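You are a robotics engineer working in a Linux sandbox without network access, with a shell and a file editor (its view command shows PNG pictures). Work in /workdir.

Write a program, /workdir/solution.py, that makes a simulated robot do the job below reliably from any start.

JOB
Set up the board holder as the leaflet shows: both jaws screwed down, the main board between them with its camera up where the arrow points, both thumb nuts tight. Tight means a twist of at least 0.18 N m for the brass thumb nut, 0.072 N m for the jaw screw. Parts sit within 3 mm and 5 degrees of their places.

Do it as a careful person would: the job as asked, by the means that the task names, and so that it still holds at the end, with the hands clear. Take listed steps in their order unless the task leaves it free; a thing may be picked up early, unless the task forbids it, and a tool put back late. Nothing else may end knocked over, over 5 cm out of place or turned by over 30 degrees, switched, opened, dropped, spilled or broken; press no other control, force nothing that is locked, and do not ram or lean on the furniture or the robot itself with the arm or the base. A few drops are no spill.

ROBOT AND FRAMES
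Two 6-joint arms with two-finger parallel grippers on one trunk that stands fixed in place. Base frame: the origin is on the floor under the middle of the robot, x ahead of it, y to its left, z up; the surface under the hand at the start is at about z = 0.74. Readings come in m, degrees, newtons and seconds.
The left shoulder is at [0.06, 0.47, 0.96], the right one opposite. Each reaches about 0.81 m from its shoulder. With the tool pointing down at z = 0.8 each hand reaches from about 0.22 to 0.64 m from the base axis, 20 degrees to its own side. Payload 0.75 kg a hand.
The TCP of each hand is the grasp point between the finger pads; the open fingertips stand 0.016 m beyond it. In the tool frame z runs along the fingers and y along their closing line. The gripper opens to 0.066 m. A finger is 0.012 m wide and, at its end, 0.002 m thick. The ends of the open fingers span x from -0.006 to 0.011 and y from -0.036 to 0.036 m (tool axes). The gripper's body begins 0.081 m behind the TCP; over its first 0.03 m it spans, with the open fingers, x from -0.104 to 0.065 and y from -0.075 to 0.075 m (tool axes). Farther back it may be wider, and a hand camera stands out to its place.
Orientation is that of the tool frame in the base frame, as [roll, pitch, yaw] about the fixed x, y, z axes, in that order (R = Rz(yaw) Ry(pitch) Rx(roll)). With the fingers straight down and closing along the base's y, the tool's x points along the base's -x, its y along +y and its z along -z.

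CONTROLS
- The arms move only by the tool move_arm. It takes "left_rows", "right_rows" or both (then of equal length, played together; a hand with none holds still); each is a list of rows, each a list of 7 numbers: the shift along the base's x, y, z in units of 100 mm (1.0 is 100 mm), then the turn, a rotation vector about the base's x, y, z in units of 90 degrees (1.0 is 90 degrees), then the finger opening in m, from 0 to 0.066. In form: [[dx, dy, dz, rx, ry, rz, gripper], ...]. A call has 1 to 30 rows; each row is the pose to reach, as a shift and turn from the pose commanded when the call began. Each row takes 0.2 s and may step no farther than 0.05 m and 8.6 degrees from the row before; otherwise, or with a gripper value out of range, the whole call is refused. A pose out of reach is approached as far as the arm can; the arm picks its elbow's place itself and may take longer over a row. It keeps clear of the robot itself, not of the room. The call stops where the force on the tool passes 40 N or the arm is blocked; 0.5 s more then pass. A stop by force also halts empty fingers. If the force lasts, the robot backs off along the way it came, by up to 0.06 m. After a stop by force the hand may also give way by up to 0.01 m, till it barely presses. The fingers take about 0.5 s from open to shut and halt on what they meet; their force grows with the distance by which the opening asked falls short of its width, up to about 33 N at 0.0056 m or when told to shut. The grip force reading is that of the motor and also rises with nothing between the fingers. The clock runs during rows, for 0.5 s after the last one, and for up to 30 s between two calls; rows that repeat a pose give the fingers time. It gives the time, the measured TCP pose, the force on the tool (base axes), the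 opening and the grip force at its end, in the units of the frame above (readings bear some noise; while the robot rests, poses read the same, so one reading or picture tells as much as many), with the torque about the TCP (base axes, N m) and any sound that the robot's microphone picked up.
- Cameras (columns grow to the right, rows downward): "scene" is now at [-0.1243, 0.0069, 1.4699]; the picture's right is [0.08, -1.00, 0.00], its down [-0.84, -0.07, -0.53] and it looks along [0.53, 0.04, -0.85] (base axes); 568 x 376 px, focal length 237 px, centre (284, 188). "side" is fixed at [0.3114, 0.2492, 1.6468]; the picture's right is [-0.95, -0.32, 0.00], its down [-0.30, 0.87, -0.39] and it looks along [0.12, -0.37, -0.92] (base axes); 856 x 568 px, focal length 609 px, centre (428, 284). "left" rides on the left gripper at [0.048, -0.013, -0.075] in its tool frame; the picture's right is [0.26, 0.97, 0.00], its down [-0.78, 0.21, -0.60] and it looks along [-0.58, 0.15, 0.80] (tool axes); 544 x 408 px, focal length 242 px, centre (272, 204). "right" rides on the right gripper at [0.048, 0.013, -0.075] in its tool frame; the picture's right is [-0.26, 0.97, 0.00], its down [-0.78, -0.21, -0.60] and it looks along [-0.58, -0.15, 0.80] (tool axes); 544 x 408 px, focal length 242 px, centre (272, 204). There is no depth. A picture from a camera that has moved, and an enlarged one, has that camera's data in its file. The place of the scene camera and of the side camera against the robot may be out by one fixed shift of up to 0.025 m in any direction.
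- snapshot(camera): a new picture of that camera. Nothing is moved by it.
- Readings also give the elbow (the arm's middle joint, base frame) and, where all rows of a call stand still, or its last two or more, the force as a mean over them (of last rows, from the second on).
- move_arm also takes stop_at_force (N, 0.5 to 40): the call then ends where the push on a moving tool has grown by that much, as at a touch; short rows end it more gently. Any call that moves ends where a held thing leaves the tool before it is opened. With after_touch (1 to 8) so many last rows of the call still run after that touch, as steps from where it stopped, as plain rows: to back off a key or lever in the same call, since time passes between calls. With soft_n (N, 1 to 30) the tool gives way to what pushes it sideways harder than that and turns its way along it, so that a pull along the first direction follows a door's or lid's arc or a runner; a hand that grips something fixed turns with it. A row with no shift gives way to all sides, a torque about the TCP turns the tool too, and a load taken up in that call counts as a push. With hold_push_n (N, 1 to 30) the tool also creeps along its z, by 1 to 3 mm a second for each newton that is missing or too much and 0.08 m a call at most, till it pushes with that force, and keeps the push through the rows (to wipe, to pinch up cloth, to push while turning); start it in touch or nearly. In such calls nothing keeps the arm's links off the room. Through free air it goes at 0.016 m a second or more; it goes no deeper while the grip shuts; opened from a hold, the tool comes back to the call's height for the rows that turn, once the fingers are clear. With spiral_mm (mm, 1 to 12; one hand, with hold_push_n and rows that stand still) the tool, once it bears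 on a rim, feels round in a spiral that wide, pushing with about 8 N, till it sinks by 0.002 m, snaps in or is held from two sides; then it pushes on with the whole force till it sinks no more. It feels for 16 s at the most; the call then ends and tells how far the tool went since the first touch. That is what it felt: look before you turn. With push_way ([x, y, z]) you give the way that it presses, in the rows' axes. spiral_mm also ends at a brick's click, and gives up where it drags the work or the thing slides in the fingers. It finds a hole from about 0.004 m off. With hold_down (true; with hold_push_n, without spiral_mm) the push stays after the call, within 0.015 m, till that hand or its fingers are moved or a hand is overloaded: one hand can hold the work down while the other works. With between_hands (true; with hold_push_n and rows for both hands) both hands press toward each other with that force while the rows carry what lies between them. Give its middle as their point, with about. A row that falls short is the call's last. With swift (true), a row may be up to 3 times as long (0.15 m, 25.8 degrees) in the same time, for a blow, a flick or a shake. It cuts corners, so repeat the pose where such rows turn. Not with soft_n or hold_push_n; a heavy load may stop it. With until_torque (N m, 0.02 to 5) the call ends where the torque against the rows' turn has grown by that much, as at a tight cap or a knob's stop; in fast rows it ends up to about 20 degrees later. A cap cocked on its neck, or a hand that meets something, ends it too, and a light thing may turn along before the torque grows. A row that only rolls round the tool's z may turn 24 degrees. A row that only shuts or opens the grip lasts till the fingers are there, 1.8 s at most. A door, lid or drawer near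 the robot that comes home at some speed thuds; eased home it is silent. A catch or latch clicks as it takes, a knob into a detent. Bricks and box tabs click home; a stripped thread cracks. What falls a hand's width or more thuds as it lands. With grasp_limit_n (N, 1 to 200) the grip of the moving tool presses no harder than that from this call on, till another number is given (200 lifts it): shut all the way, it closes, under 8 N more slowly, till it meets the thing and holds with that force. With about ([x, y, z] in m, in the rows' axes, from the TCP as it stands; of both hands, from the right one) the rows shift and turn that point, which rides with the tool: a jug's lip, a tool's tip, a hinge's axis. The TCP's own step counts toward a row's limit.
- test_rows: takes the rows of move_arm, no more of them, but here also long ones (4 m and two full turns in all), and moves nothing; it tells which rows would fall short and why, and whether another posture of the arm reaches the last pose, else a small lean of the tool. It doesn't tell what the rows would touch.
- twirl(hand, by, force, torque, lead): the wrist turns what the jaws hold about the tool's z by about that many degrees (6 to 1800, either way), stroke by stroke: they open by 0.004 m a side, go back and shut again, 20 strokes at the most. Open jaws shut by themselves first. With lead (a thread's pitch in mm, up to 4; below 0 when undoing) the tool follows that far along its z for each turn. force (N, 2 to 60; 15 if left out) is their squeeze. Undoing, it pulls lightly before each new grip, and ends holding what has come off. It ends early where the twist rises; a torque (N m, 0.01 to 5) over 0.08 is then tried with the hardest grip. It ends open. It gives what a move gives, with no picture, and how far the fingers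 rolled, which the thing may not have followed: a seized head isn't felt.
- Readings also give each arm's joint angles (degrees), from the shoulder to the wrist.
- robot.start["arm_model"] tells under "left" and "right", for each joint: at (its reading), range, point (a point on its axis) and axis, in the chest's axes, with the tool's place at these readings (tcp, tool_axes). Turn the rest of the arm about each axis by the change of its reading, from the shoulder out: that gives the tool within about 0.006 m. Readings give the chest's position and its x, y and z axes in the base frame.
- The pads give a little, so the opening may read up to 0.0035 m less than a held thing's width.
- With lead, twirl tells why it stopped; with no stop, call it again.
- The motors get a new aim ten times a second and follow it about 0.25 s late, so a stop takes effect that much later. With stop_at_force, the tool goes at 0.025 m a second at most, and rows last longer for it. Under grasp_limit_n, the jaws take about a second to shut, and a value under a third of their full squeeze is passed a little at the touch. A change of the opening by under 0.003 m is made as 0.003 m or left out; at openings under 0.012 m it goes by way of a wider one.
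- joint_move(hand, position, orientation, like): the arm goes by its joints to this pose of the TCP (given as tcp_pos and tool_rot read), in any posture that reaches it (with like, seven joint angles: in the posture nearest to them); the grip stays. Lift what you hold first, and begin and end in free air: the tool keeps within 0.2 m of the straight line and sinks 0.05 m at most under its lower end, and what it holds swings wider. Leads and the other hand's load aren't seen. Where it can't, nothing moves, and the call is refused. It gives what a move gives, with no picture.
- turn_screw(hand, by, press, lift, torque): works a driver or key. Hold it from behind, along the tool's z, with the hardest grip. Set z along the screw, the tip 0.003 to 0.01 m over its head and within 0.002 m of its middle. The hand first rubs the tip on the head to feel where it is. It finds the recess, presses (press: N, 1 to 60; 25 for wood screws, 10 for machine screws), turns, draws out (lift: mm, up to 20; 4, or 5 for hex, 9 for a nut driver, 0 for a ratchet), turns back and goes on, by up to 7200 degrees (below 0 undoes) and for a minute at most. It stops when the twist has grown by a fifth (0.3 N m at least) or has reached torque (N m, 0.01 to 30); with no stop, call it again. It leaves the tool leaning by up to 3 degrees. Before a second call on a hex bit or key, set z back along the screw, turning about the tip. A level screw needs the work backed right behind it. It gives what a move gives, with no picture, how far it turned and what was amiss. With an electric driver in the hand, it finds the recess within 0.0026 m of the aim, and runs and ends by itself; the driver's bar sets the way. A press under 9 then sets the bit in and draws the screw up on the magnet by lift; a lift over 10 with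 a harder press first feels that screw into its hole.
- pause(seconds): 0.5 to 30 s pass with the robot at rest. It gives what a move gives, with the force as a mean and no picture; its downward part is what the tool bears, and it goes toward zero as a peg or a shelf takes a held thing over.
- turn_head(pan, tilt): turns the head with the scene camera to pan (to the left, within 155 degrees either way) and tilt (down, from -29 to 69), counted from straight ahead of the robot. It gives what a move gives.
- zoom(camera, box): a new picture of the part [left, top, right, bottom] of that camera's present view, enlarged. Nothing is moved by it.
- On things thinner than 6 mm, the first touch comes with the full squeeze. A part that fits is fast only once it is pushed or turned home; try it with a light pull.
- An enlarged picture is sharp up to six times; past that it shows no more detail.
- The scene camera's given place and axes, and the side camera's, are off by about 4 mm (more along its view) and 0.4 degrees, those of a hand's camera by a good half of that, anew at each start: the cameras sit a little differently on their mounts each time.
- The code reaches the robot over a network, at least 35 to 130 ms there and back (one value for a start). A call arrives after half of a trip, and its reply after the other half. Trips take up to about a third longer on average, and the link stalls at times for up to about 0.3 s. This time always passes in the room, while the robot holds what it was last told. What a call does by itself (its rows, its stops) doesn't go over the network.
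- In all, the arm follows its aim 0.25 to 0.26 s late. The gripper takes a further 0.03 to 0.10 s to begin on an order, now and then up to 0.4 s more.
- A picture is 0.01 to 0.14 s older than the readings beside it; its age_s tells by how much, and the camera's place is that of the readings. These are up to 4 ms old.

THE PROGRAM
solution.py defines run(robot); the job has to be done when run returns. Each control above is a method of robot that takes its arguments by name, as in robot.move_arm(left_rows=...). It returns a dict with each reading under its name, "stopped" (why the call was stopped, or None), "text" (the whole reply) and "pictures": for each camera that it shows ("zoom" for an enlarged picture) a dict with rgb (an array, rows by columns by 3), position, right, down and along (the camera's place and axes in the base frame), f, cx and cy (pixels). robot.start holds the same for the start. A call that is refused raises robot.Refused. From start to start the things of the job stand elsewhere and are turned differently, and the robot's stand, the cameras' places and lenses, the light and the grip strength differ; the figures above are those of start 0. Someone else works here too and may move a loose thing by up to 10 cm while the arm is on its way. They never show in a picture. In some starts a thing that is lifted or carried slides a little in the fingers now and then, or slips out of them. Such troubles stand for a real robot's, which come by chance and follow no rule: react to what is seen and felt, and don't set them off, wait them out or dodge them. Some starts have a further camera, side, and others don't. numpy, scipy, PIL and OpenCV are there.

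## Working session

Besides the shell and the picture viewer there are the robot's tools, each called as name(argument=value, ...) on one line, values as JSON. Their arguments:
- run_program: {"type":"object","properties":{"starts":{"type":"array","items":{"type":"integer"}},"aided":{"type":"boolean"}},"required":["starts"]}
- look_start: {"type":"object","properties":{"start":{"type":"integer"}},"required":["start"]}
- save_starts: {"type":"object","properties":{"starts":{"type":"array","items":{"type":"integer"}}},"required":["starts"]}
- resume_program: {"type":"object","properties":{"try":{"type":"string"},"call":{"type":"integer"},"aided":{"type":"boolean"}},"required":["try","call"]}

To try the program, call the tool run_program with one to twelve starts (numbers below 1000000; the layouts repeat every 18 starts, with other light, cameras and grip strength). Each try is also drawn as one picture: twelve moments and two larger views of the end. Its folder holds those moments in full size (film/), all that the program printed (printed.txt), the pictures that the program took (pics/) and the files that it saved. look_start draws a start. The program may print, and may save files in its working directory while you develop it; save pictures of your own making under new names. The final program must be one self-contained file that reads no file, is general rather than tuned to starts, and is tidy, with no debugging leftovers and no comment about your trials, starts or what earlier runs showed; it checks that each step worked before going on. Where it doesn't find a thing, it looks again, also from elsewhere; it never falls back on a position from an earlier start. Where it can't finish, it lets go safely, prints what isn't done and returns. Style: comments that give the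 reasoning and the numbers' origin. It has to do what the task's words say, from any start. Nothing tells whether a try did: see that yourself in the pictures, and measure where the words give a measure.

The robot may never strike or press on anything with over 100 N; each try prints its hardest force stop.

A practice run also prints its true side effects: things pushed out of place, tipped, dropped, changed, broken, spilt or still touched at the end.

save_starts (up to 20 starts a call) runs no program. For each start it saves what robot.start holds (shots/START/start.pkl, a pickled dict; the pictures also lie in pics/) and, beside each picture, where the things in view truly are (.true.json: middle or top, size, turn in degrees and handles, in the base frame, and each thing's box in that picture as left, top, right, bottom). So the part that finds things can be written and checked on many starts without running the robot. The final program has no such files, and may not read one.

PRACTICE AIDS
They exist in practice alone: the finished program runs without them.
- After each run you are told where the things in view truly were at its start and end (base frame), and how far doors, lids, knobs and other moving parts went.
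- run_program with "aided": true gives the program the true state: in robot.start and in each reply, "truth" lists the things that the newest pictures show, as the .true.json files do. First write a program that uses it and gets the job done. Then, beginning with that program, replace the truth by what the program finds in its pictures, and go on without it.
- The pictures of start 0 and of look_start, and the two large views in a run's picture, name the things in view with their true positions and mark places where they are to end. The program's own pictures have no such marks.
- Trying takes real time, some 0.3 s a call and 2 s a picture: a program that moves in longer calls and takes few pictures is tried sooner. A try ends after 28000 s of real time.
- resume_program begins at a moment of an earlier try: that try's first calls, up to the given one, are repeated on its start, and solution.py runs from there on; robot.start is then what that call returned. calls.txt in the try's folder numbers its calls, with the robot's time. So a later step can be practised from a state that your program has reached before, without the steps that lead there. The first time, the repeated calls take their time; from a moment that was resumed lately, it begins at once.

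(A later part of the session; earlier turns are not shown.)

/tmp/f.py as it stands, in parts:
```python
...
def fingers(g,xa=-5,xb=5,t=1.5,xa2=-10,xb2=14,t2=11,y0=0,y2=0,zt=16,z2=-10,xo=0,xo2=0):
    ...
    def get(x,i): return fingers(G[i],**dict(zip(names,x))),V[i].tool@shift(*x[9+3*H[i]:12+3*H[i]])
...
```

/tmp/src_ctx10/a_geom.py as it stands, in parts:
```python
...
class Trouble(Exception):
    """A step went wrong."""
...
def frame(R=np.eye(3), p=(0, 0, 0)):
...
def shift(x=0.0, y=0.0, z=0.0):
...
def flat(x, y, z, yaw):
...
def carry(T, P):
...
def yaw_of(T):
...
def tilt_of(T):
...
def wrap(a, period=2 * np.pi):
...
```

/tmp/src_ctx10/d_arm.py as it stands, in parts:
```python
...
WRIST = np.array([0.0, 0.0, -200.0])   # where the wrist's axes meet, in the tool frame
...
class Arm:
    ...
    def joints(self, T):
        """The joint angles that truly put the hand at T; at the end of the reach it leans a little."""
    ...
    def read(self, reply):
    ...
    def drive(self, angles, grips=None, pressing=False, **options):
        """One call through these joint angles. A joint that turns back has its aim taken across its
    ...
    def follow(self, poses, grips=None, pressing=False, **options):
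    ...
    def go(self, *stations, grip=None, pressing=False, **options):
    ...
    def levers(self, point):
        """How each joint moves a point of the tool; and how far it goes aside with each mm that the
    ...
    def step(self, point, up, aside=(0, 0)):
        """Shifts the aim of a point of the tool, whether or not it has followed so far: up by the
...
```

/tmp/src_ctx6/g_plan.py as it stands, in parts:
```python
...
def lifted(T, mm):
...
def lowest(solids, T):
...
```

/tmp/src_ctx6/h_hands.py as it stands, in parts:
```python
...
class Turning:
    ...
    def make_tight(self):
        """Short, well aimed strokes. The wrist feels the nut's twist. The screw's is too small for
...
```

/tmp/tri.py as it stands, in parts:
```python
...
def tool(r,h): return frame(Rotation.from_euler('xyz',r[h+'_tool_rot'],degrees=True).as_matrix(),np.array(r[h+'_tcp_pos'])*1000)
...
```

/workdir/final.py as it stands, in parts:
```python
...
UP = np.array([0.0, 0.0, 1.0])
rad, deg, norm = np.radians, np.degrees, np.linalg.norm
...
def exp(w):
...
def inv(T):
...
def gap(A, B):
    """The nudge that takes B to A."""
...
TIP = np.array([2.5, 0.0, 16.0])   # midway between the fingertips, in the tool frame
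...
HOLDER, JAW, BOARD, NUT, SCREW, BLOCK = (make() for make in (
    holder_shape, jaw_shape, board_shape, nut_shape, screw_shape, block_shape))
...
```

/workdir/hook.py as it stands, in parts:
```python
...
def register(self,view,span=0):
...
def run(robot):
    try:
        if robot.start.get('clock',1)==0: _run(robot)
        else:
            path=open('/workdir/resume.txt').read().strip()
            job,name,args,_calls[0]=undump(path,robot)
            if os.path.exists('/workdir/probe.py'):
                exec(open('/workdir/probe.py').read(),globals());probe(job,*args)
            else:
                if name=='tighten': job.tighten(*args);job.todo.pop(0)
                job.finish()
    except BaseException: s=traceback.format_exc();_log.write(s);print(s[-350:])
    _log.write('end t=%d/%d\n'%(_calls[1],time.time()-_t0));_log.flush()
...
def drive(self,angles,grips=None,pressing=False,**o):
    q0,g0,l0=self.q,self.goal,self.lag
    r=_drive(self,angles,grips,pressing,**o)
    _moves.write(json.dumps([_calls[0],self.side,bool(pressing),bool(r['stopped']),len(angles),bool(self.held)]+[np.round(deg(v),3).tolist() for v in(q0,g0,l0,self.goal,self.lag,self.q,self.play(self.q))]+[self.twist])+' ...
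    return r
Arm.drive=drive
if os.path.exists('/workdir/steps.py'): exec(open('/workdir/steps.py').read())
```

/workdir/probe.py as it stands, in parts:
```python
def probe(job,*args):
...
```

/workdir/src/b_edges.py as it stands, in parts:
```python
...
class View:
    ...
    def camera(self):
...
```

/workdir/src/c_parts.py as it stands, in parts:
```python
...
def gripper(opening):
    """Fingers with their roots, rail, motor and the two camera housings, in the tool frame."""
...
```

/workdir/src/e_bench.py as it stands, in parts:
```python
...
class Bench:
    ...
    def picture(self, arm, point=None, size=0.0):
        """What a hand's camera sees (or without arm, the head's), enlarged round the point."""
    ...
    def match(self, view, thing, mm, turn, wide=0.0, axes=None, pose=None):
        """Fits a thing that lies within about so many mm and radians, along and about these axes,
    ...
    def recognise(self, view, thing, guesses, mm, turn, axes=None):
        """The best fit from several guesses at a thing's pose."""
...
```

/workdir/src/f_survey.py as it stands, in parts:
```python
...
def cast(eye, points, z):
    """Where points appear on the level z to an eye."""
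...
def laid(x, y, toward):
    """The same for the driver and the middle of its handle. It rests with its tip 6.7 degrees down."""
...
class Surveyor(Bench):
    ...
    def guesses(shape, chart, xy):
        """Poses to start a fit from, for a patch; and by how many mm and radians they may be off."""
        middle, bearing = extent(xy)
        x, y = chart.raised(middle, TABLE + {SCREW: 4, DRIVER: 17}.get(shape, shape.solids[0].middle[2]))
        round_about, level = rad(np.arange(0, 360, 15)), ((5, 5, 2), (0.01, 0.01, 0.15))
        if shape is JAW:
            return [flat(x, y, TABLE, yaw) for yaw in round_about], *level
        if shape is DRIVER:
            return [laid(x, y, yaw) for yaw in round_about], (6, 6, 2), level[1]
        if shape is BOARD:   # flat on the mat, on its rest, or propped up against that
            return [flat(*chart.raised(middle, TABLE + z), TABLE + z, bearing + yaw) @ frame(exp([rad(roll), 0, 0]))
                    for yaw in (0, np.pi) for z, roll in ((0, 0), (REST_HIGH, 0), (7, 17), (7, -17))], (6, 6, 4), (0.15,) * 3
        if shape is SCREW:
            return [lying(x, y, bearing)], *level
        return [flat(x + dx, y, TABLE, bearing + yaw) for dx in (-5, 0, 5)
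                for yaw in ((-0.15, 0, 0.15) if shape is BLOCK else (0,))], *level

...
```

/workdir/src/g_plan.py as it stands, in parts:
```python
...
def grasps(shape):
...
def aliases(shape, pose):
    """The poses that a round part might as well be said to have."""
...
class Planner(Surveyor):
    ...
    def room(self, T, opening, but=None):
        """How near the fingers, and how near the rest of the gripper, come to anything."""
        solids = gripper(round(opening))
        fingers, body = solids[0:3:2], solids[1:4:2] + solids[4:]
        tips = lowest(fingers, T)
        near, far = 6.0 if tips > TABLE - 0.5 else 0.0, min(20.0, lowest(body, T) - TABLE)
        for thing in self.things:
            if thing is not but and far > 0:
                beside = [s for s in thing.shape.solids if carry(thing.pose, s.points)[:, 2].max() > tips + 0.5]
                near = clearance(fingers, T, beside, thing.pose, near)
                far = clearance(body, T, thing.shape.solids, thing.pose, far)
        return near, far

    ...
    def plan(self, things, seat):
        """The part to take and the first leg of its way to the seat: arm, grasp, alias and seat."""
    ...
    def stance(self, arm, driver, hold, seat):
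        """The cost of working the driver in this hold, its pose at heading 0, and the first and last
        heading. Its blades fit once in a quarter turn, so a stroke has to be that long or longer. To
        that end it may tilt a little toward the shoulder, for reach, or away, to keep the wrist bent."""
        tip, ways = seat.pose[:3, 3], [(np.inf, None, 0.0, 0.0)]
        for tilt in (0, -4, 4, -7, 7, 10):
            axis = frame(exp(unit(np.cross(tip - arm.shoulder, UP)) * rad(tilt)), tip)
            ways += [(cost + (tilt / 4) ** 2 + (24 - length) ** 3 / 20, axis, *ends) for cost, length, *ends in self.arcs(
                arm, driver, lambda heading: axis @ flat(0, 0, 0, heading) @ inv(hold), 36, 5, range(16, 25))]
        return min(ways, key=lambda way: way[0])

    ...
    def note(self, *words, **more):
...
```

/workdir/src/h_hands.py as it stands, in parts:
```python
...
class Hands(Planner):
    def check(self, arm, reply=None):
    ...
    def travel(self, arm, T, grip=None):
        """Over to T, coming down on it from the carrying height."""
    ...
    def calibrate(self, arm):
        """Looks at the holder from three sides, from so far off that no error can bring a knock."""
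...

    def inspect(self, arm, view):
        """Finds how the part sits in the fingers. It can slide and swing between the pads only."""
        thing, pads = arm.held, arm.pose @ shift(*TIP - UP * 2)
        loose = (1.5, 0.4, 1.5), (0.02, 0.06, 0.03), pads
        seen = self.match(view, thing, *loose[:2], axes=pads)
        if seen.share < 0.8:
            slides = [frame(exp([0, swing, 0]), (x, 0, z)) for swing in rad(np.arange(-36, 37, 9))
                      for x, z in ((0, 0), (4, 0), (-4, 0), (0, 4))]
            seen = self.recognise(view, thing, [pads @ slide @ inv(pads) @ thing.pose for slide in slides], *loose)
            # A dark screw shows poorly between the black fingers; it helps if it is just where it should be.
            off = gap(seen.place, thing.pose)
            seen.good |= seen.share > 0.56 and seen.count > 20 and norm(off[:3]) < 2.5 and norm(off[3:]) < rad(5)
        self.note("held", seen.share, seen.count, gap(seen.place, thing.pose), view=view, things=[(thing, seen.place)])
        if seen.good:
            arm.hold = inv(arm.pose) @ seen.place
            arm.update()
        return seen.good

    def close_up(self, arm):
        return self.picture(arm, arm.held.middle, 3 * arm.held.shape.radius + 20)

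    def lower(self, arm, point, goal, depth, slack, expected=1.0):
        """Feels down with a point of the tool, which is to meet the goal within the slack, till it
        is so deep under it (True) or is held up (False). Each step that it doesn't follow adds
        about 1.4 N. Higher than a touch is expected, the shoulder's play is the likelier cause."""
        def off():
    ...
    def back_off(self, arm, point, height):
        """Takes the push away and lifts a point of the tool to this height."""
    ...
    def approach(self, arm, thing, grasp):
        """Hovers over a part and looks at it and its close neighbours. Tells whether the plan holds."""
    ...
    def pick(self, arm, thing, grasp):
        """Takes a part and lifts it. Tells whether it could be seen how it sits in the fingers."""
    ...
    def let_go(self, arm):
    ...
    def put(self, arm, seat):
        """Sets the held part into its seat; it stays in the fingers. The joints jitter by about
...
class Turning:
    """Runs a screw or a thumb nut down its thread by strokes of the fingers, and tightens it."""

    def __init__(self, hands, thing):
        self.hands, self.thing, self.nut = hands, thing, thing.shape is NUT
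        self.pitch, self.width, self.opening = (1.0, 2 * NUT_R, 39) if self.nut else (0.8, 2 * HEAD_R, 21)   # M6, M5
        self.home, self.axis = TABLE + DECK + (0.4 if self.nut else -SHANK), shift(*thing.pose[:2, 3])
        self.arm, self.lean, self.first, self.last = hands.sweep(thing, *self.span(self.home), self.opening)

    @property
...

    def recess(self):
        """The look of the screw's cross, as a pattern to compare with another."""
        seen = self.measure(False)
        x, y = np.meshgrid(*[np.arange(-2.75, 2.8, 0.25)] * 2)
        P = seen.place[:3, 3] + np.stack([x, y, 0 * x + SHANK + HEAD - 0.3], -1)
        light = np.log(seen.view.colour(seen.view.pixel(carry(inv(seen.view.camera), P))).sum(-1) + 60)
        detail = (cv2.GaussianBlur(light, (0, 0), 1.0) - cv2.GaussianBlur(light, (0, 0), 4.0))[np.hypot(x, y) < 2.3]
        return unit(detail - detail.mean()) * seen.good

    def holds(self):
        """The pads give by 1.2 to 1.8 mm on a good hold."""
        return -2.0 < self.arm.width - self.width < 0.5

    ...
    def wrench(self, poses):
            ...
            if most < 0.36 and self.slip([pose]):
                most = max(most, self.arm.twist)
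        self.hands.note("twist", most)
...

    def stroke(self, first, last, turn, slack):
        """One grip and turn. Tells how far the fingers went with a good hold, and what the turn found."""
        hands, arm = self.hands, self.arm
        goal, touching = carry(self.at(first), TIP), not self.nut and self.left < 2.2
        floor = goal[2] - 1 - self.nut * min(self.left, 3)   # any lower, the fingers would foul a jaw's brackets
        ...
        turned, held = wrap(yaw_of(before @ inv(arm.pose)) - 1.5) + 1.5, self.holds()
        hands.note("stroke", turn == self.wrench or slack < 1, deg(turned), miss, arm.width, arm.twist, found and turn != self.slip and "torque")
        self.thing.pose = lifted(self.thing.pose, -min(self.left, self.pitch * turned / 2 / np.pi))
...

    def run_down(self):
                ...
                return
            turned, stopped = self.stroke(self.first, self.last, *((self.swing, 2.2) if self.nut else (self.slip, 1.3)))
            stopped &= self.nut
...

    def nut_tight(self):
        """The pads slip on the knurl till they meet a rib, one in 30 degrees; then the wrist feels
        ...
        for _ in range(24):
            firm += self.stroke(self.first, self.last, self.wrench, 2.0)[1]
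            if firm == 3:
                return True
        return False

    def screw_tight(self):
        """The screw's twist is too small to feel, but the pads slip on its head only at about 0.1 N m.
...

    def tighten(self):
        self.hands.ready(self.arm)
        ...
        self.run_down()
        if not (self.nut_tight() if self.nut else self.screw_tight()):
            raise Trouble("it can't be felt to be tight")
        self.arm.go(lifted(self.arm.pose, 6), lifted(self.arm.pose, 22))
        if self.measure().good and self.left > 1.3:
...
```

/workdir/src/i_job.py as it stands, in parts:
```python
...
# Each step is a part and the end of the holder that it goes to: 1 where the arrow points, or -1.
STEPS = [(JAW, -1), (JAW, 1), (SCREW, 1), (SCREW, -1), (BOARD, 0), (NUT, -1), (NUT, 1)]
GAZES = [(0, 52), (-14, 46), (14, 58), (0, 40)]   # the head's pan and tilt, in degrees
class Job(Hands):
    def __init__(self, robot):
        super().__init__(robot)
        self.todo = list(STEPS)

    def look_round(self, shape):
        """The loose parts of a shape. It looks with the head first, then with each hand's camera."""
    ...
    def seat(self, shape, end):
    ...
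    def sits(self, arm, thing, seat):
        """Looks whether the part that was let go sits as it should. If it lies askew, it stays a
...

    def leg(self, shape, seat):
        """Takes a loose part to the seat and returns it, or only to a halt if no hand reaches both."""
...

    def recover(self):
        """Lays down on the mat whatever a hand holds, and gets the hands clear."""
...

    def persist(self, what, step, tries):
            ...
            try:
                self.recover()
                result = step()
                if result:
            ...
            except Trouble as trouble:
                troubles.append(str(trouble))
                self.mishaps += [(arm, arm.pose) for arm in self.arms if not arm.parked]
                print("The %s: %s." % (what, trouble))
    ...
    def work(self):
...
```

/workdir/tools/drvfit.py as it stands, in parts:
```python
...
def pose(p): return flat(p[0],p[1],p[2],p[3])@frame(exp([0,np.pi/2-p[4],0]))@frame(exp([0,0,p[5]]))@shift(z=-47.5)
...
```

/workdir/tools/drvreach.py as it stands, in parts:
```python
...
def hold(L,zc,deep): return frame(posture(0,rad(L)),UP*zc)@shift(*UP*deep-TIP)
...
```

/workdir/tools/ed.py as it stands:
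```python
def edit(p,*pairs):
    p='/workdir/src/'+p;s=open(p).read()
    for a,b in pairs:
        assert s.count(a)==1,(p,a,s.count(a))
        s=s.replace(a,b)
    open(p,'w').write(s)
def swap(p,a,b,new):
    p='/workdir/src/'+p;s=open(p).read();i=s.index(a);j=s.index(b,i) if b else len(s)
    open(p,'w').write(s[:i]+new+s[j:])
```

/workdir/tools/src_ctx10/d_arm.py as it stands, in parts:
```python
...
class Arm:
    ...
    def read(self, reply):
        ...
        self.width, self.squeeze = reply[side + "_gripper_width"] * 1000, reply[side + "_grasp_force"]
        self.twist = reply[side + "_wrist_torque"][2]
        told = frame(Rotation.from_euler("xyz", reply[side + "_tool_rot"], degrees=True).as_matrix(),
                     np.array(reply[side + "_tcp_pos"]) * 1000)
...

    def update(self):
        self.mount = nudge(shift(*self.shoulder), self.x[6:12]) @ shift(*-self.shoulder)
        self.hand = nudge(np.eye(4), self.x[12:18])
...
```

```bash
cd /workdir; python - <<'E'
exec(open('tools/ed.py').read())
edit('f_survey.py',("""        if shape is DRIVER:
            return [laid(x, y, yaw) for yaw in round_about], (6, 6, 2), level[1]""",
"""        if shape is DRIVER:   # the patch takes in its collar and some shadow
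            return [laid(x, y, yaw) @ shift(z=z) for yaw in rad(np.arange(0, 360, 9)) for z in (5, 11)], *level"""))
edit('d_arm.py',("""        self.twist = reply[side + "_wrist_torque"][2]
""","""        self.force, self.torque = np.array(reply[side + "_ft_force"]), np.array(reply[side + "_wrist_torque"])
"""),
("""    def update(self):
""","""    def twist(self, point):
        \"\"\"The torque about the upright through a point of the tool. The big joints' friction shows as
        a false force at the wrist, so only the share round the line from there to the point is used.
        What is left of the friction is the last joint's: 0.07 N m, with 0.035 of noise.\"\"\"
        R = self.told[:3, :3]
        line = R @ (point - WRIST)
        return (self.torque - np.cross(R @ point / 1000, self.force)) @ line / line[2]

    def update(self):
"""))
swap('h_hands.py','    def inspect(self, arm, view):','    def close_up(self','''    def inspect(self, arm, view):
        """Finds how the part sits in the fingers. It can slide and swing between the pads; the driver's
        tapered handle can also skew and roll, and its black flanks don't show against the fingers."""
        thing, driver = arm.held, arm.held.shape is DRIVER
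        if driver:
            pads = frame(thing.pose[:3, :3], carry(arm.pose, TIP - UP * 12))
            loose, swings, skews = ((2, 1, 2), (0.1, 0.1, 0.15)), range(-16, 17, 8), range(-8, 9, 4)
        else:
            pads = arm.pose @ shift(*TIP - UP * 2)
            loose, swings, skews = ((1.5, 0.4, 1.5), (0.02, 0.06, 0.03)), range(-36, 37, 9), (0,)
        seen = self.match(view, thing, *loose, axes=pads)
        if seen.share < (0.7 if driver else 0.8):
            slides = [frame(exp(rad([skew, swing, 0])), (x, 0, z)) for swing in swings for skew in skews
                      for x, z in ((0, 0), (4, 0), (-4, 0), (0, 4))]
            seen = self.recognise(view, thing, [pads @ slide @ inv(pads) @ thing.pose for slide in slides], *loose, pads)
            # A dark screw shows poorly between the black fingers; it helps if it is just where it should be.
            off = gap(seen.place, thing.pose)
            seen.good |= seen.share > 0.56 and seen.count > 20 and (driver or norm(off[:3]) < 2.5 and norm(off[3:]) < rad(5))
        self.note("held", seen.share, seen.count, gap(seen.place, thing.pose), view=view, things=[(thing, seen.place)])
        if seen.good:   # the driver's roll doesn't matter: the blades find the recess and the mat rights the handle
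            arm.hold = inv(arm.pose) @ seen.place @ flat(0, 0, 0, -driver * yaw_of(inv(thing.pose) @ seen.place))
            arm.update()
        return seen.good

''')
swap('h_hands.py','    def recess(self):','    def holds(self):','')
swap('h_hands.py','    def screw_tight(self):','    def tighten(self):','''    def snug(self):
        """A further turn takes the screw to its seat, where the pads slip; the rest is the driver's work."""
        turned = 0.0
        for _ in range(7):
            if turned < 2 * np.pi:
                turned += self.stroke(self.slip, 1.0)[0]

''')
edit('h_hands.py',("""        if not (self.nut_tight() if self.nut else self.screw_tight()):
            raise Trouble("it can't be felt to be tight")
""","""        self.make_tight() if self.nut else self.snug()
"""),
("    def nut_tight(self):","    def make_tight(self):"),
("""            firm += self.stroke(self.first, self.last, self.wrench, 2.0)[1]
            if firm == 3:
                return True
        return False
""","""            firm += self.stroke(self.wrench, 2.0)[1]
            if firm == 3:
                return
        raise Trouble("it can't be felt to be tight")
"""),
("    def stroke(self, first, last, turn, slack):","    def stroke(self, turn, slack):"),
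("""        hands, arm = self.hands, self.arm
        goal, touching""","""        hands, arm, first, last = self.hands, self.arm, self.first, self.last
        goal, touching"""),
("self.stroke(self.first, self.last, *((self.swing","self.stroke(*((self.swing"),
("most = max(most, self.arm.twist)","most = max(most, self.arm.twist(TIP))\n                self.hands.note(\"  w\", self.arm.twist(TIP), self.arm.torque[2])"),
("miss, arm.width, arm.twist, found","miss, arm.width, arm.twist(TIP), found"),
("Runs a screw or a thumb nut down its thread by strokes of the fingers, and tightens it.","Runs a screw or a thumb nut down its thread by strokes of the fingers, and tightens the nut."),
)
open('src/h_hands.py','a').write('''

class Driving:
    """Tightens a screw with the driver that a hand holds, by swinging the hand round the driver's axis."""

    def __init__(self, hands, arm, seat):
        self.hands, self.arm, self.mouth = hands, arm, seat.pose[:3, 3]
        cost, self.axis, first, last = hands.stance(arm, arm.held, arm.hold, seat)
        if cost == np.inf:
            raise Trouble("the arm can't swing it round the screw")
        self.headings = np.arange(first, last - 0.01, -rad(5))
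        hands.note("stance", cost, deg(tilt_of(self.axis)), deg(wrap(first)), deg(wrap(last)))

    @property
    def tip(self):
        return self.arm.hold[:3, 3]

    def at(self, heading, z):
        return lifted(self.axis, z) @ flat(0, 0, 0, heading) @ inv(self.arm.hold)

    def look(self):
        """Tells how far beside the recess the tip is seen. Its distance from the camera is the least
        sure, so that is counted where the line of sight to it passes 1.5 mm under the head's top."""
        hands, arm = self.hands, self.arm
        hands.register(hands.picture(arm))
        view = hands.picture(arm, carry(arm.held.pose, UP * 25), 110)
        hands.inspect(arm, view)
        hands.note("tip", arm.held.pose[:3, 3] - self.mouth, self.tip)
        return norm(cast(view.camera[:3, 3], arm.held.pose[None, :3, 3], self.mouth[2] - 1.5) - self.mouth[:2])

    def enter(self, attempt):
        """Sets the tip into the recess, a funnel that takes it from 2 mm off."""
        self.hands.check(self.arm, self.arm.go(*(self.at(self.headings[0], z) for z in (9, 7))))
        self.look()
        around = exp(UP * 2.4 * attempt)[0] * np.sqrt(max(0, attempt - 1))
        passed = self.hands.lower(self.arm, self.tip, self.mouth + around, 4.5, 0.8)
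        return self.look() < 2 and not passed

    def stroke(self):
        """Turns step by step, pressing with about 6 N, and tells whether the screw got tight. Its twist
        grows by 0.008 N m a degree, and is taken to about 0.2 N m: well over the task's 0.072, so that
        neither friction nor noise can feign it, and half of what the thread is known to bear."""
        arm, twists = self.arm, [0.0]
        push = np.eye(6)[1] * 5.5 / -arm.levers(self.tip)[0][2, 1]
        for self.heading in self.headings[1:]:
            self.hands.check(arm, arm.drive([arm.joints(self.at(self.heading, -1.5)) + push], pressing=True))
            twists.append(arm.twist(self.tip))
            self.hands.note("  turn", deg(wrap(self.heading)), twists[-1], arm.torque[2], arm.force, arm.held.pose[:3, 3] - self.mouth, globals().get('probe_truth', str)())
            if min(twists[-2:]) > 0.2 and sum(twists[-2:]) > 2 * 0.26:
                return self.look() < 2.5
        return False

    def tighten(self):
        hands, arm = self.hands, self.arm
        hands.travel(arm, self.at(self.headings[-1], 16))
        self.look()   # looks from both ends set the arm's model right
        self.heading, misses = self.headings[-1], 0
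        for _ in range(16):
            hands.check(arm, arm.follow([self.at(heading, 12) for heading in self.headings[::-1] if heading >= self.heading]))
            self.heading, entered = self.headings[0], self.enter(misses)
            misses = 0 if entered else misses + 1
            tight = entered and self.stroke()
            hands.back_off(arm, self.tip, self.mouth[2] + 5)
            if tight:
                return True
        raise Trouble("the screw can't be felt to be tight")
''')
edit('g_plan.py',("(24 - length) ** 3 / 20","(24 - length) ** 2 / 3"),("range(16, 25)","range(20, 25)"),
("so a stroke has to be that long or longer. To\n        that end","so a stroke has to be longer than that. To\n        that end"))
edit('i_job.py',("STEPS = [(JAW, -1), (JAW, 1), (SCREW, 1), (SCREW, -1), (BOARD, 0), (NUT, -1), (NUT, 1)]",
"""# The driver goes to each screw and then back to where it lay.
STEPS = [(JAW, -1), (JAW, 1), (SCREW, 1), (SCREW, -1), (DRIVER, -1), (DRIVER, 1), (DRIVER, 0),
         (BOARD, 0), (NUT, -1), (NUT, 1)]"""),
("        self.todo = list(STEPS)\n","        self.todo, self.upset = list(STEPS), False\n"))
swap('i_job.py','    def leg(self, shape, seat):','    def recover(self):','''    def fetch(self, things, seat):
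        """Takes one of these loose parts. Tells the arm, and the seat or halt that it can take it to."""
        shape, mounted = things[0].shape, [thing for thing in things if self.mounted(thing)]
        if mounted or shape is not SCREW:   # the one that is on the holder already, or on the seat's side
            things = [max(mounted or things, key=lambda thing: thing.pose[1, 3] * (seat.pose - self.holder.pose)[1, 3])]
        for _ in range(6):   # what a hand's camera finds may call for another plan
            thing, arm, grasp, alias, to = self.plan(things, seat)
            if arm.held:
                return arm, to
            thing.pose = aliases(shape, thing.pose)[alias]
            if not arm.calibrated:
                self.calibrate(arm)
            elif self.approach(arm, thing, grasp):
                self.before.setdefault(shape, self.chart)
                if not self.pick(arm, thing, grasp) and to.guide:
                    raise Trouble("it doesn't sit in the fingers as it should")
                return arm, to
        raise Trouble("no plan for it holds")

    def leg(self, shape, seat):
        """Takes a loose part to the seat and returns it, or only to a halt if no hand reaches both."""
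        held = [arm.held for arm in self.arms if arm.held]
        things = held or self.look_round(shape)
        if shape is DRIVER and not seat.guide and not held:   # it is back if seen within half of the task's bounds
            thing = things[0]
            if norm(thing.middle - carry(seat.pose, shape.solids[0].middle)) < 25 and (
                    thing.pose[:3, 2] @ seat.pose[:3, 2] > np.cos(rad(15))):
                return thing
        arm, to = self.fetch(things, seat)
        thing = arm.held
        if shape is DRIVER and to.guide:
            return Driving(self, arm, to).tighten()
        self.put(arm, to)
        self.let_go(arm)
        if to.guide:
            self.sits(arm, thing, to)
        if to is seat and to.guide:
            self.loose.remove(thing)
            self.fitted.append(thing)
            return thing

''')
edit('i_job.py',("""                self.recover()
                result = step()""","""                if self.upset:
                    self.recover()
                self.upset, result = False, step()"""),
("""                troubles.append(str(trouble))
""","""                self.upset = True
                troubles.append(str(trouble))
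"""))
s=open('hook.py').read()
s=s.replace("+[self.twist])","+[self.twist(TIP),self.torque.tolist(),self.force.tolist()])")
s=s.replace("""            if os.path.exists('/workdir/probe.py'):""","""            if not hasattr(job,'upset'):
                job.upset=False;job.origins=getattr(job,'origins',{});job.doubts=[];job.mishaps=[]
                for a in job.arms: a.__dict__.pop('twist',None);a.force=a.torque=np.zeros(3)
                if job.todo and job.todo[0][0] is BOARD and not job.origins: job.todo=STEPS[4:]
            if os.path.exists('/workdir/steps.txt'): job.todo=[s for s in job.todo if s[0].name in open('/workdir/steps.txt').read()]
            if os.path.exists('/workdir/probe.py'):""")
s=s.replace("if os.path.exists('/workdir/steps.py')","""def probe_truth():
    return ' '.join('%s' %t['yaw'] for t in globals().get('TRUTH',[]) if 'screw' in t['name'] and 'driver' not in t['name'])
if os.path.exists('/workdir/steps.py')""")
open('hook.py','w').write(s)
E
mv probe.py tools/probe_views.py; echo driver > steps.txt; python /tmp/t1.py; python build.py /tmp/f.py; python tools/drvplan.py 2 3 > /tmp/p1.txt & python tools/drvplan.py 4 5 ; wait; cat /tmp/p1.txt
```

```text
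[328.57 232.72 756.88] 2388 [(13, np.float64(0.81), 145), (15, np.float64(0.81), 145), (16, np.float64(0.81), 145), (12, np.float64(0.81), 144)]
[312.7 171.7 746.8  78.7  83.2] [329.38 245.32 755.77] 1.917800505026647
[324.72 232.84 756.88] 2468 [(15, np.float64(0.8), 143), (16, np.float64(0.8), 143), (17, np.float64(0.8), 143), (18, np.float64(0.79), 142)]
[314.2 171.8 746.3  80.   83.3] [329.97 245.56 755.21] 2.045850316759472
[324.96 234.22 756.88] 2356 [(14, np.float64(0.81), 144), (15, np.float64(0.81), 144), (17, np.float64(0.8), 142), (16, np.float64(0.79), 141)]
[313.8 171.9 745.7  78.5  83.4] [329.65 245.76 754.42] 1.8763545041876164
2193 lines
4 12s l g4[13]>(330,10,150) | r DRIVE[10] t0 104..-14 | r DRIVE[5] t7 95..-24 | r g0[10]>(330,10,150) | l g4[0]>(330,90,-82)
5 9s l DRIVE[10] t4 20..-99 | l g0[20]>(400,110,29) | r DRIVE[10] t0 99..-19 | r g0[10]>(320,50,120) | l g3[0]>(373,301,-113)
2 12s l g16[24]>(440,180,-150) | l DRIVE[12] t7 0..-119 | l g0[70]>(440,180,-150) | l g5[13]>(480,0,90) | r DRIVE[10] t0 4..-115 | r g0[21]>(530,30,60) | l g16[9]>(208,186,-83)
3 11s l g3[13]>(320,180,150) | l DRIVE[10] t4 20..-99 | l g0[23]>(320,180,60) | r DRIVE[13] t4 99..-19 | r g0[11]>(440,50,90) | l g3[0]>(344,185,-71)
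```

```bash
cd /workdir; cat resume.txt; cat solution.py
```

```text
/workdir/runs/070_start18/ck931_mount.pkl
exec(open('/workdir/hook.py').read())
```

resume_program(try="070_start18", call=931, aided=true)

```text
start 18: the program ran to its end; ended at 1842 s after 630 calls; force stops 0; side effects: none; picture: runs/102_start18/film.png
truly, at the start (base frame, m): blue holder jaw middle [0.502, 0.169, 0.748], turned 127.0 degrees; blue holder jaw middle [0.485, -0.204, 0.748], turned 13.0 degrees; green main board middle [0.334, 0.076, 0.742], turned -103.0 degrees; jaw screw middle [0.42, 0.205, 0.755], turned -90.0 degrees; jaw screw middle [0.42, 0.169, 0.755], turned -90.0 degrees; brass thumb nut middle [0.412, -0.186, 0.746], turned -58.0 degrees; brass thumb nut middle [0.444, -0.312, 0.746], turned 1.0 degrees; stubby screwdriver middle [0.328, 0.217, 0.756], turned -102.0 degrees; leaflet middle [0.748, -0.065, 0.873], turned -100.0 degrees
truly, at the end (base frame, m): blue holder jaw middle [0.485, 0.042, 0.762], turned 90.0 degrees; blue holder jaw middle [0.485, -0.097, 0.762], turned -90.0 degrees; green main board middle [0.334, 0.076, 0.742], turned -103.0 degrees; jaw screw middle [0.485, -0.115, 0.759], turned 36.0 degrees; jaw screw middle [0.485, 0.06, 0.759], turned 8.0 degrees; brass thumb nut middle [0.412, -0.186, 0.746], turned -58.0 degrees; brass thumb nut middle [0.444, -0.312, 0.746], turned 1.0 degrees; stubby screwdriver middle [0.32, 0.196, 0.756], turned 150.0 degrees; yellow screwdriver middle [0.368, -0.735, 0.81], turned 137.0 degrees
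Giving up, as the driver can't be done. Not done: driver, driver, driver.
```

```bash
cd /workdir; cat runs/102_start18/printed.txt | sort | uniq -c; grep -v '  step' runs/102_start18/log.txt | head -70 | cut -c1-170
```

```text
      1 Giving up, as the driver can't be done. Not done: driver, driver, driver.
c931 == mount driver -1 t=0/0
c942 survey nut(407,-185,747) nut(438,-311,747) ard(330,77,741) ock(416,188,748) ver(329,245,757)
c942 plan 10.06 left 34.50 True
c944 spot 0.86 [-1.2 -0.2 -1.9 -0.1 0.2 0.2] #1
c944 plan 12.96 left 35 False
c948 spot 0.75 [-0.04 -0.73 0.71 0.44 0.15 0.02] #2
c948 == pick left driver (h-101 l0) t=1146/25
c950 spot 0.73 [0.21 0.23 -0.34 0.24 0.18 0.19] #3
c961 grip [-0.04 0.27 -0.82 -0.63 -0.80 -0.88] 33.70 32.60
c963 held 0.79 148 [0.9 -1.1 0.9 1.1 8.8 1.5] #4
c963 == put left [264.9 180.0 747.5] t=1158/33
c989 survey nut(407,-185,747) nut(438,-310,747) ard(330,77,741) ock(416,188,748) ver(341,180,757)
c989 plan 8.78 left 34.50 True
c991 spot 0.86 [-1.7 -0.2 -1.2 0.2 0.5 0.2] #5
c991 plan 12.92 left 35 False
c994 spot 0.87 [0.74 -0.58 -0.28 0.05 -0.22 0.00] #6
c994 == pick left driver (h-1 l0) t=1206/73
c996 spot 0.89 [0.11 0.15 -0.11 0.11 -0.38 -0.01] #7
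c1006 grip [0.51 -0.04 0.49 -0.50 0.23 0.28] 34.10 33.40
c1008 held 0.71 81 [-0.8 2.8 1.4 9.6 0.4 -1.1] #8
c1008 == put left [275.0 217.6 747.5] t=1219/80
c1033 survey nut(407,-184,747) nut(438,-310,747) ard(330,77,741) ock(416,188,748) ver(340,179,757)
c1033 plan 8.50 left 34.50 True
c1035 spot 0.82 [-1.7 0.2 -1.4 0.4 0.4 0.1] #9
c1035 plan 12.92 left 35 False
c1038 spot 0.86 [0.28 -0.79 0.60 0.06 -0.06 -0.06] #10
c1038 == pick left driver (h-30 l0) t=1257/113
c1040 spot 0.89 [0.24 0.04 -0.28 -0.04 -0.26 0.09] #11
c1049 grip [-1.1 -0.0 -0.6 -0.0 -0.3 -0.5] 33.90 32.70
c1051 held 0.78 90 [0.1 -0.4 -1.9 7.5 -6.2 1.4] #12
c1051 == put left [275.0 217.6 747.5] t=1269/120
c1075 survey nut(407,-185,747) nut(438,-311,747) ard(330,77,741) ock(416,188,748) ver(339,182,757)
c1075 plan 9.06 left 34.50 True
c1077 spot 0.84 [-1.7 0.3 -1.6 0.4 0.3 0.0] #13
c1077 plan 12.92 left 35 False
c1080 spot 0.86 [0.37 -0.74 0.75 -0.08 -0.20 -0.16] #14
c1080 == pick left driver (h-30 l0) t=1304/149
c1082 spot 0.91 [-0.27 0.18 -0.45 -0.07 -0.34 0.29] #15
c1091 grip [0.16 0.87 0.01 -0.47 -0.02 0.39] 34.10 32.80
c1093 held 0.77 89 [1.4 1.9 -0.9 6.6 -4.9 -0.9] #16
c1093 == put left [275.0 217.6 747.5] t=1316/156
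c1119 survey nut(407,-185,747) nut(438,-311,747) ard(330,77,741) ock(416,188,748) ver(340,178,757)
c1119 plan 8.99 left 34.50 True
c1121 spot 0.85 [-1.8 -0.1 -1.7 0.4 0.3 0.1] #17
c1121 plan 12.92 left 35 False
c1124 spot 0.85 [0.47 -0.45 0.42 -0.06 -0.24 0.04] #18
c1124 == pick left driver (h-30 l0) t=1353/186
c1126 spot 0.86 [-0.19 -0.43 0.08 -0.09 -0.38 0.25] #19
c1137 grip [-0.56 -0.37 0.44 0.02 -0.87 -0.09] 34.10 32.70
c1139 held 0.78 90 [0.3 0.2 -2.4 6.5 -5.7 0.7] #20
c1139 == put left [275.0 217.6 747.5] t=1367/194
c1165 survey nut(407,-185,747) nut(438,-310,747) ard(330,77,741) ock(416,188,748) ver(341,178,757)
c1165 plan 9.57 left 34.50 True
c1167 spot 0.87 [-1.3 0.3 -2.1 0.3 0.1 -0.1] #21
c1167 plan 12.92 left 35 False
c1170 spot 0.88 [0.0 -1.0 0.8 -0.0 -0.2 0.1] #22
c1170 == pick left driver (h-30 l0) t=1407/229
c1172 spot 0.86 [-0.24 0.13 -0.17 -0.09 -0.39 0.06] #23
c1184 grip [-1.4 -0.0 -1.3 -0.4 -0.4 0.7] 33.70 32.40
c1186 held 0.77 88 [0.8 1.0 -1.0 6.7 -5.4 -0.2] #24
c1186 == put left [275.0 217.6 747.5] t=1421/237
c1210 survey nut(407,-185,747) nut(439,-311,747) ard(330,77,741) ock(416,188,748) ver(341,179,757)
c1210 plan 9.21 left 34.50 True
c1212 spot 0.84 [-1.6 0.3 -1.7 0.3 0.2 0.1] #25
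c1212 plan 12.92 left 35 False
c1215 spot 0.88 [0.2 -1.0 0.6 -0.1 -0.2 0.0] #26
c1215 == pick left driver (h-30 l0) t=1461/274
c1217 spot 0.87 [-0.11 0.04 -0.73 -0.06 -0.38 0.09] #27
c1228 grip [-0.86 -0.10 -0.46 -0.64 -0.38 0.54] 33.90 33.50
c1230 held 0.81 91 [1.2 1.1 -1.5 7.8 -6.3 -0.1] #28
```

```bash
cd /workdir; python - <<'E'
exec(open('tools/ed.py').read())
edit('g_plan.py',("""        tips = lowest(fingers, T)
        near, far = 6.0 if tips > TABLE - 0.5 else 0.0, min(20.0, lowest(body, T) - TABLE)
""","""        tips, floor = lowest(fingers, T), TABLE
        if but in self.loose and norm((but.pose - T)[:2, 3]) < 90:   # where it seems sunk into the mat, so is the mat
            floor = np.clip(lowest(but.shape.solids, but.pose), TABLE - 4, TABLE)
        near, far = 6.0 if tips > floor - 0.5 else 0.0, min(20.0, lowest(body, T) - floor)
"""))
exec(open('dev.py').read())
T=laid(0,0,0);print(lowest(DRIVER.solids,T),[round(lowest([s],T@grasps(DRIVER)[0].pose)-TABLE,1) for s in gripper(50)])
E
```

```text
739.5291241232022 [np.float64(2.9), np.float64(23.0), np.float64(2.9), np.float64(23.0), np.float64(52.2), np.float64(65.6), np.float64(96.6), np.float64(3.9)]
```

resume_program(try="070_start18", call=931, aided=true)

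```text
start 18: the program ran to its end; ended at 1572 s after 422 calls; force stops 0; side effects: none; picture: runs/103_start18/film.png
truly, at the start (base frame, m): blue holder jaw middle [0.502, 0.169, 0.748], turned 127.0 degrees; blue holder jaw middle [0.485, -0.204, 0.748], turned 13.0 degrees; green main board middle [0.334, 0.076, 0.742], turned -103.0 degrees; jaw screw middle [0.42, 0.205, 0.755], turned -90.0 degrees; jaw screw middle [0.42, 0.169, 0.755], turned -90.0 degrees; brass thumb nut middle [0.412, -0.186, 0.746], turned -58.0 degrees; brass thumb nut middle [0.444, -0.312, 0.746], turned 1.0 degrees; stubby screwdriver middle [0.328, 0.217, 0.756], turned -102.0 degrees; leaflet middle [0.748, -0.065, 0.873], turned -100.0 degrees
truly, at the end (base frame, m): blue holder jaw middle [0.485, 0.042, 0.762], turned 90.0 degrees; blue holder jaw middle [0.485, -0.097, 0.762], turned -90.0 degrees; green main board middle [0.334, 0.076, 0.742], turned -103.0 degrees; jaw screw middle [0.485, -0.115, 0.759], turned -17.0 degrees; jaw screw middle [0.485, 0.061, 0.759], turned -33.0 degrees; brass thumb nut middle [0.412, -0.186, 0.746], turned -58.0 degrees; brass thumb nut middle [0.444, -0.312, 0.746], turned 1.0 degrees; stubby screwdriver middle [0.328, 0.22, 0.756], turned -102.0 degrees; yellow screwdriver middle [0.368, -0.735, 0.81], turned 137.0 degrees
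The driver: it can't be set down as it sits in the fingers.
The driver: it slipped out of the fingers.
```

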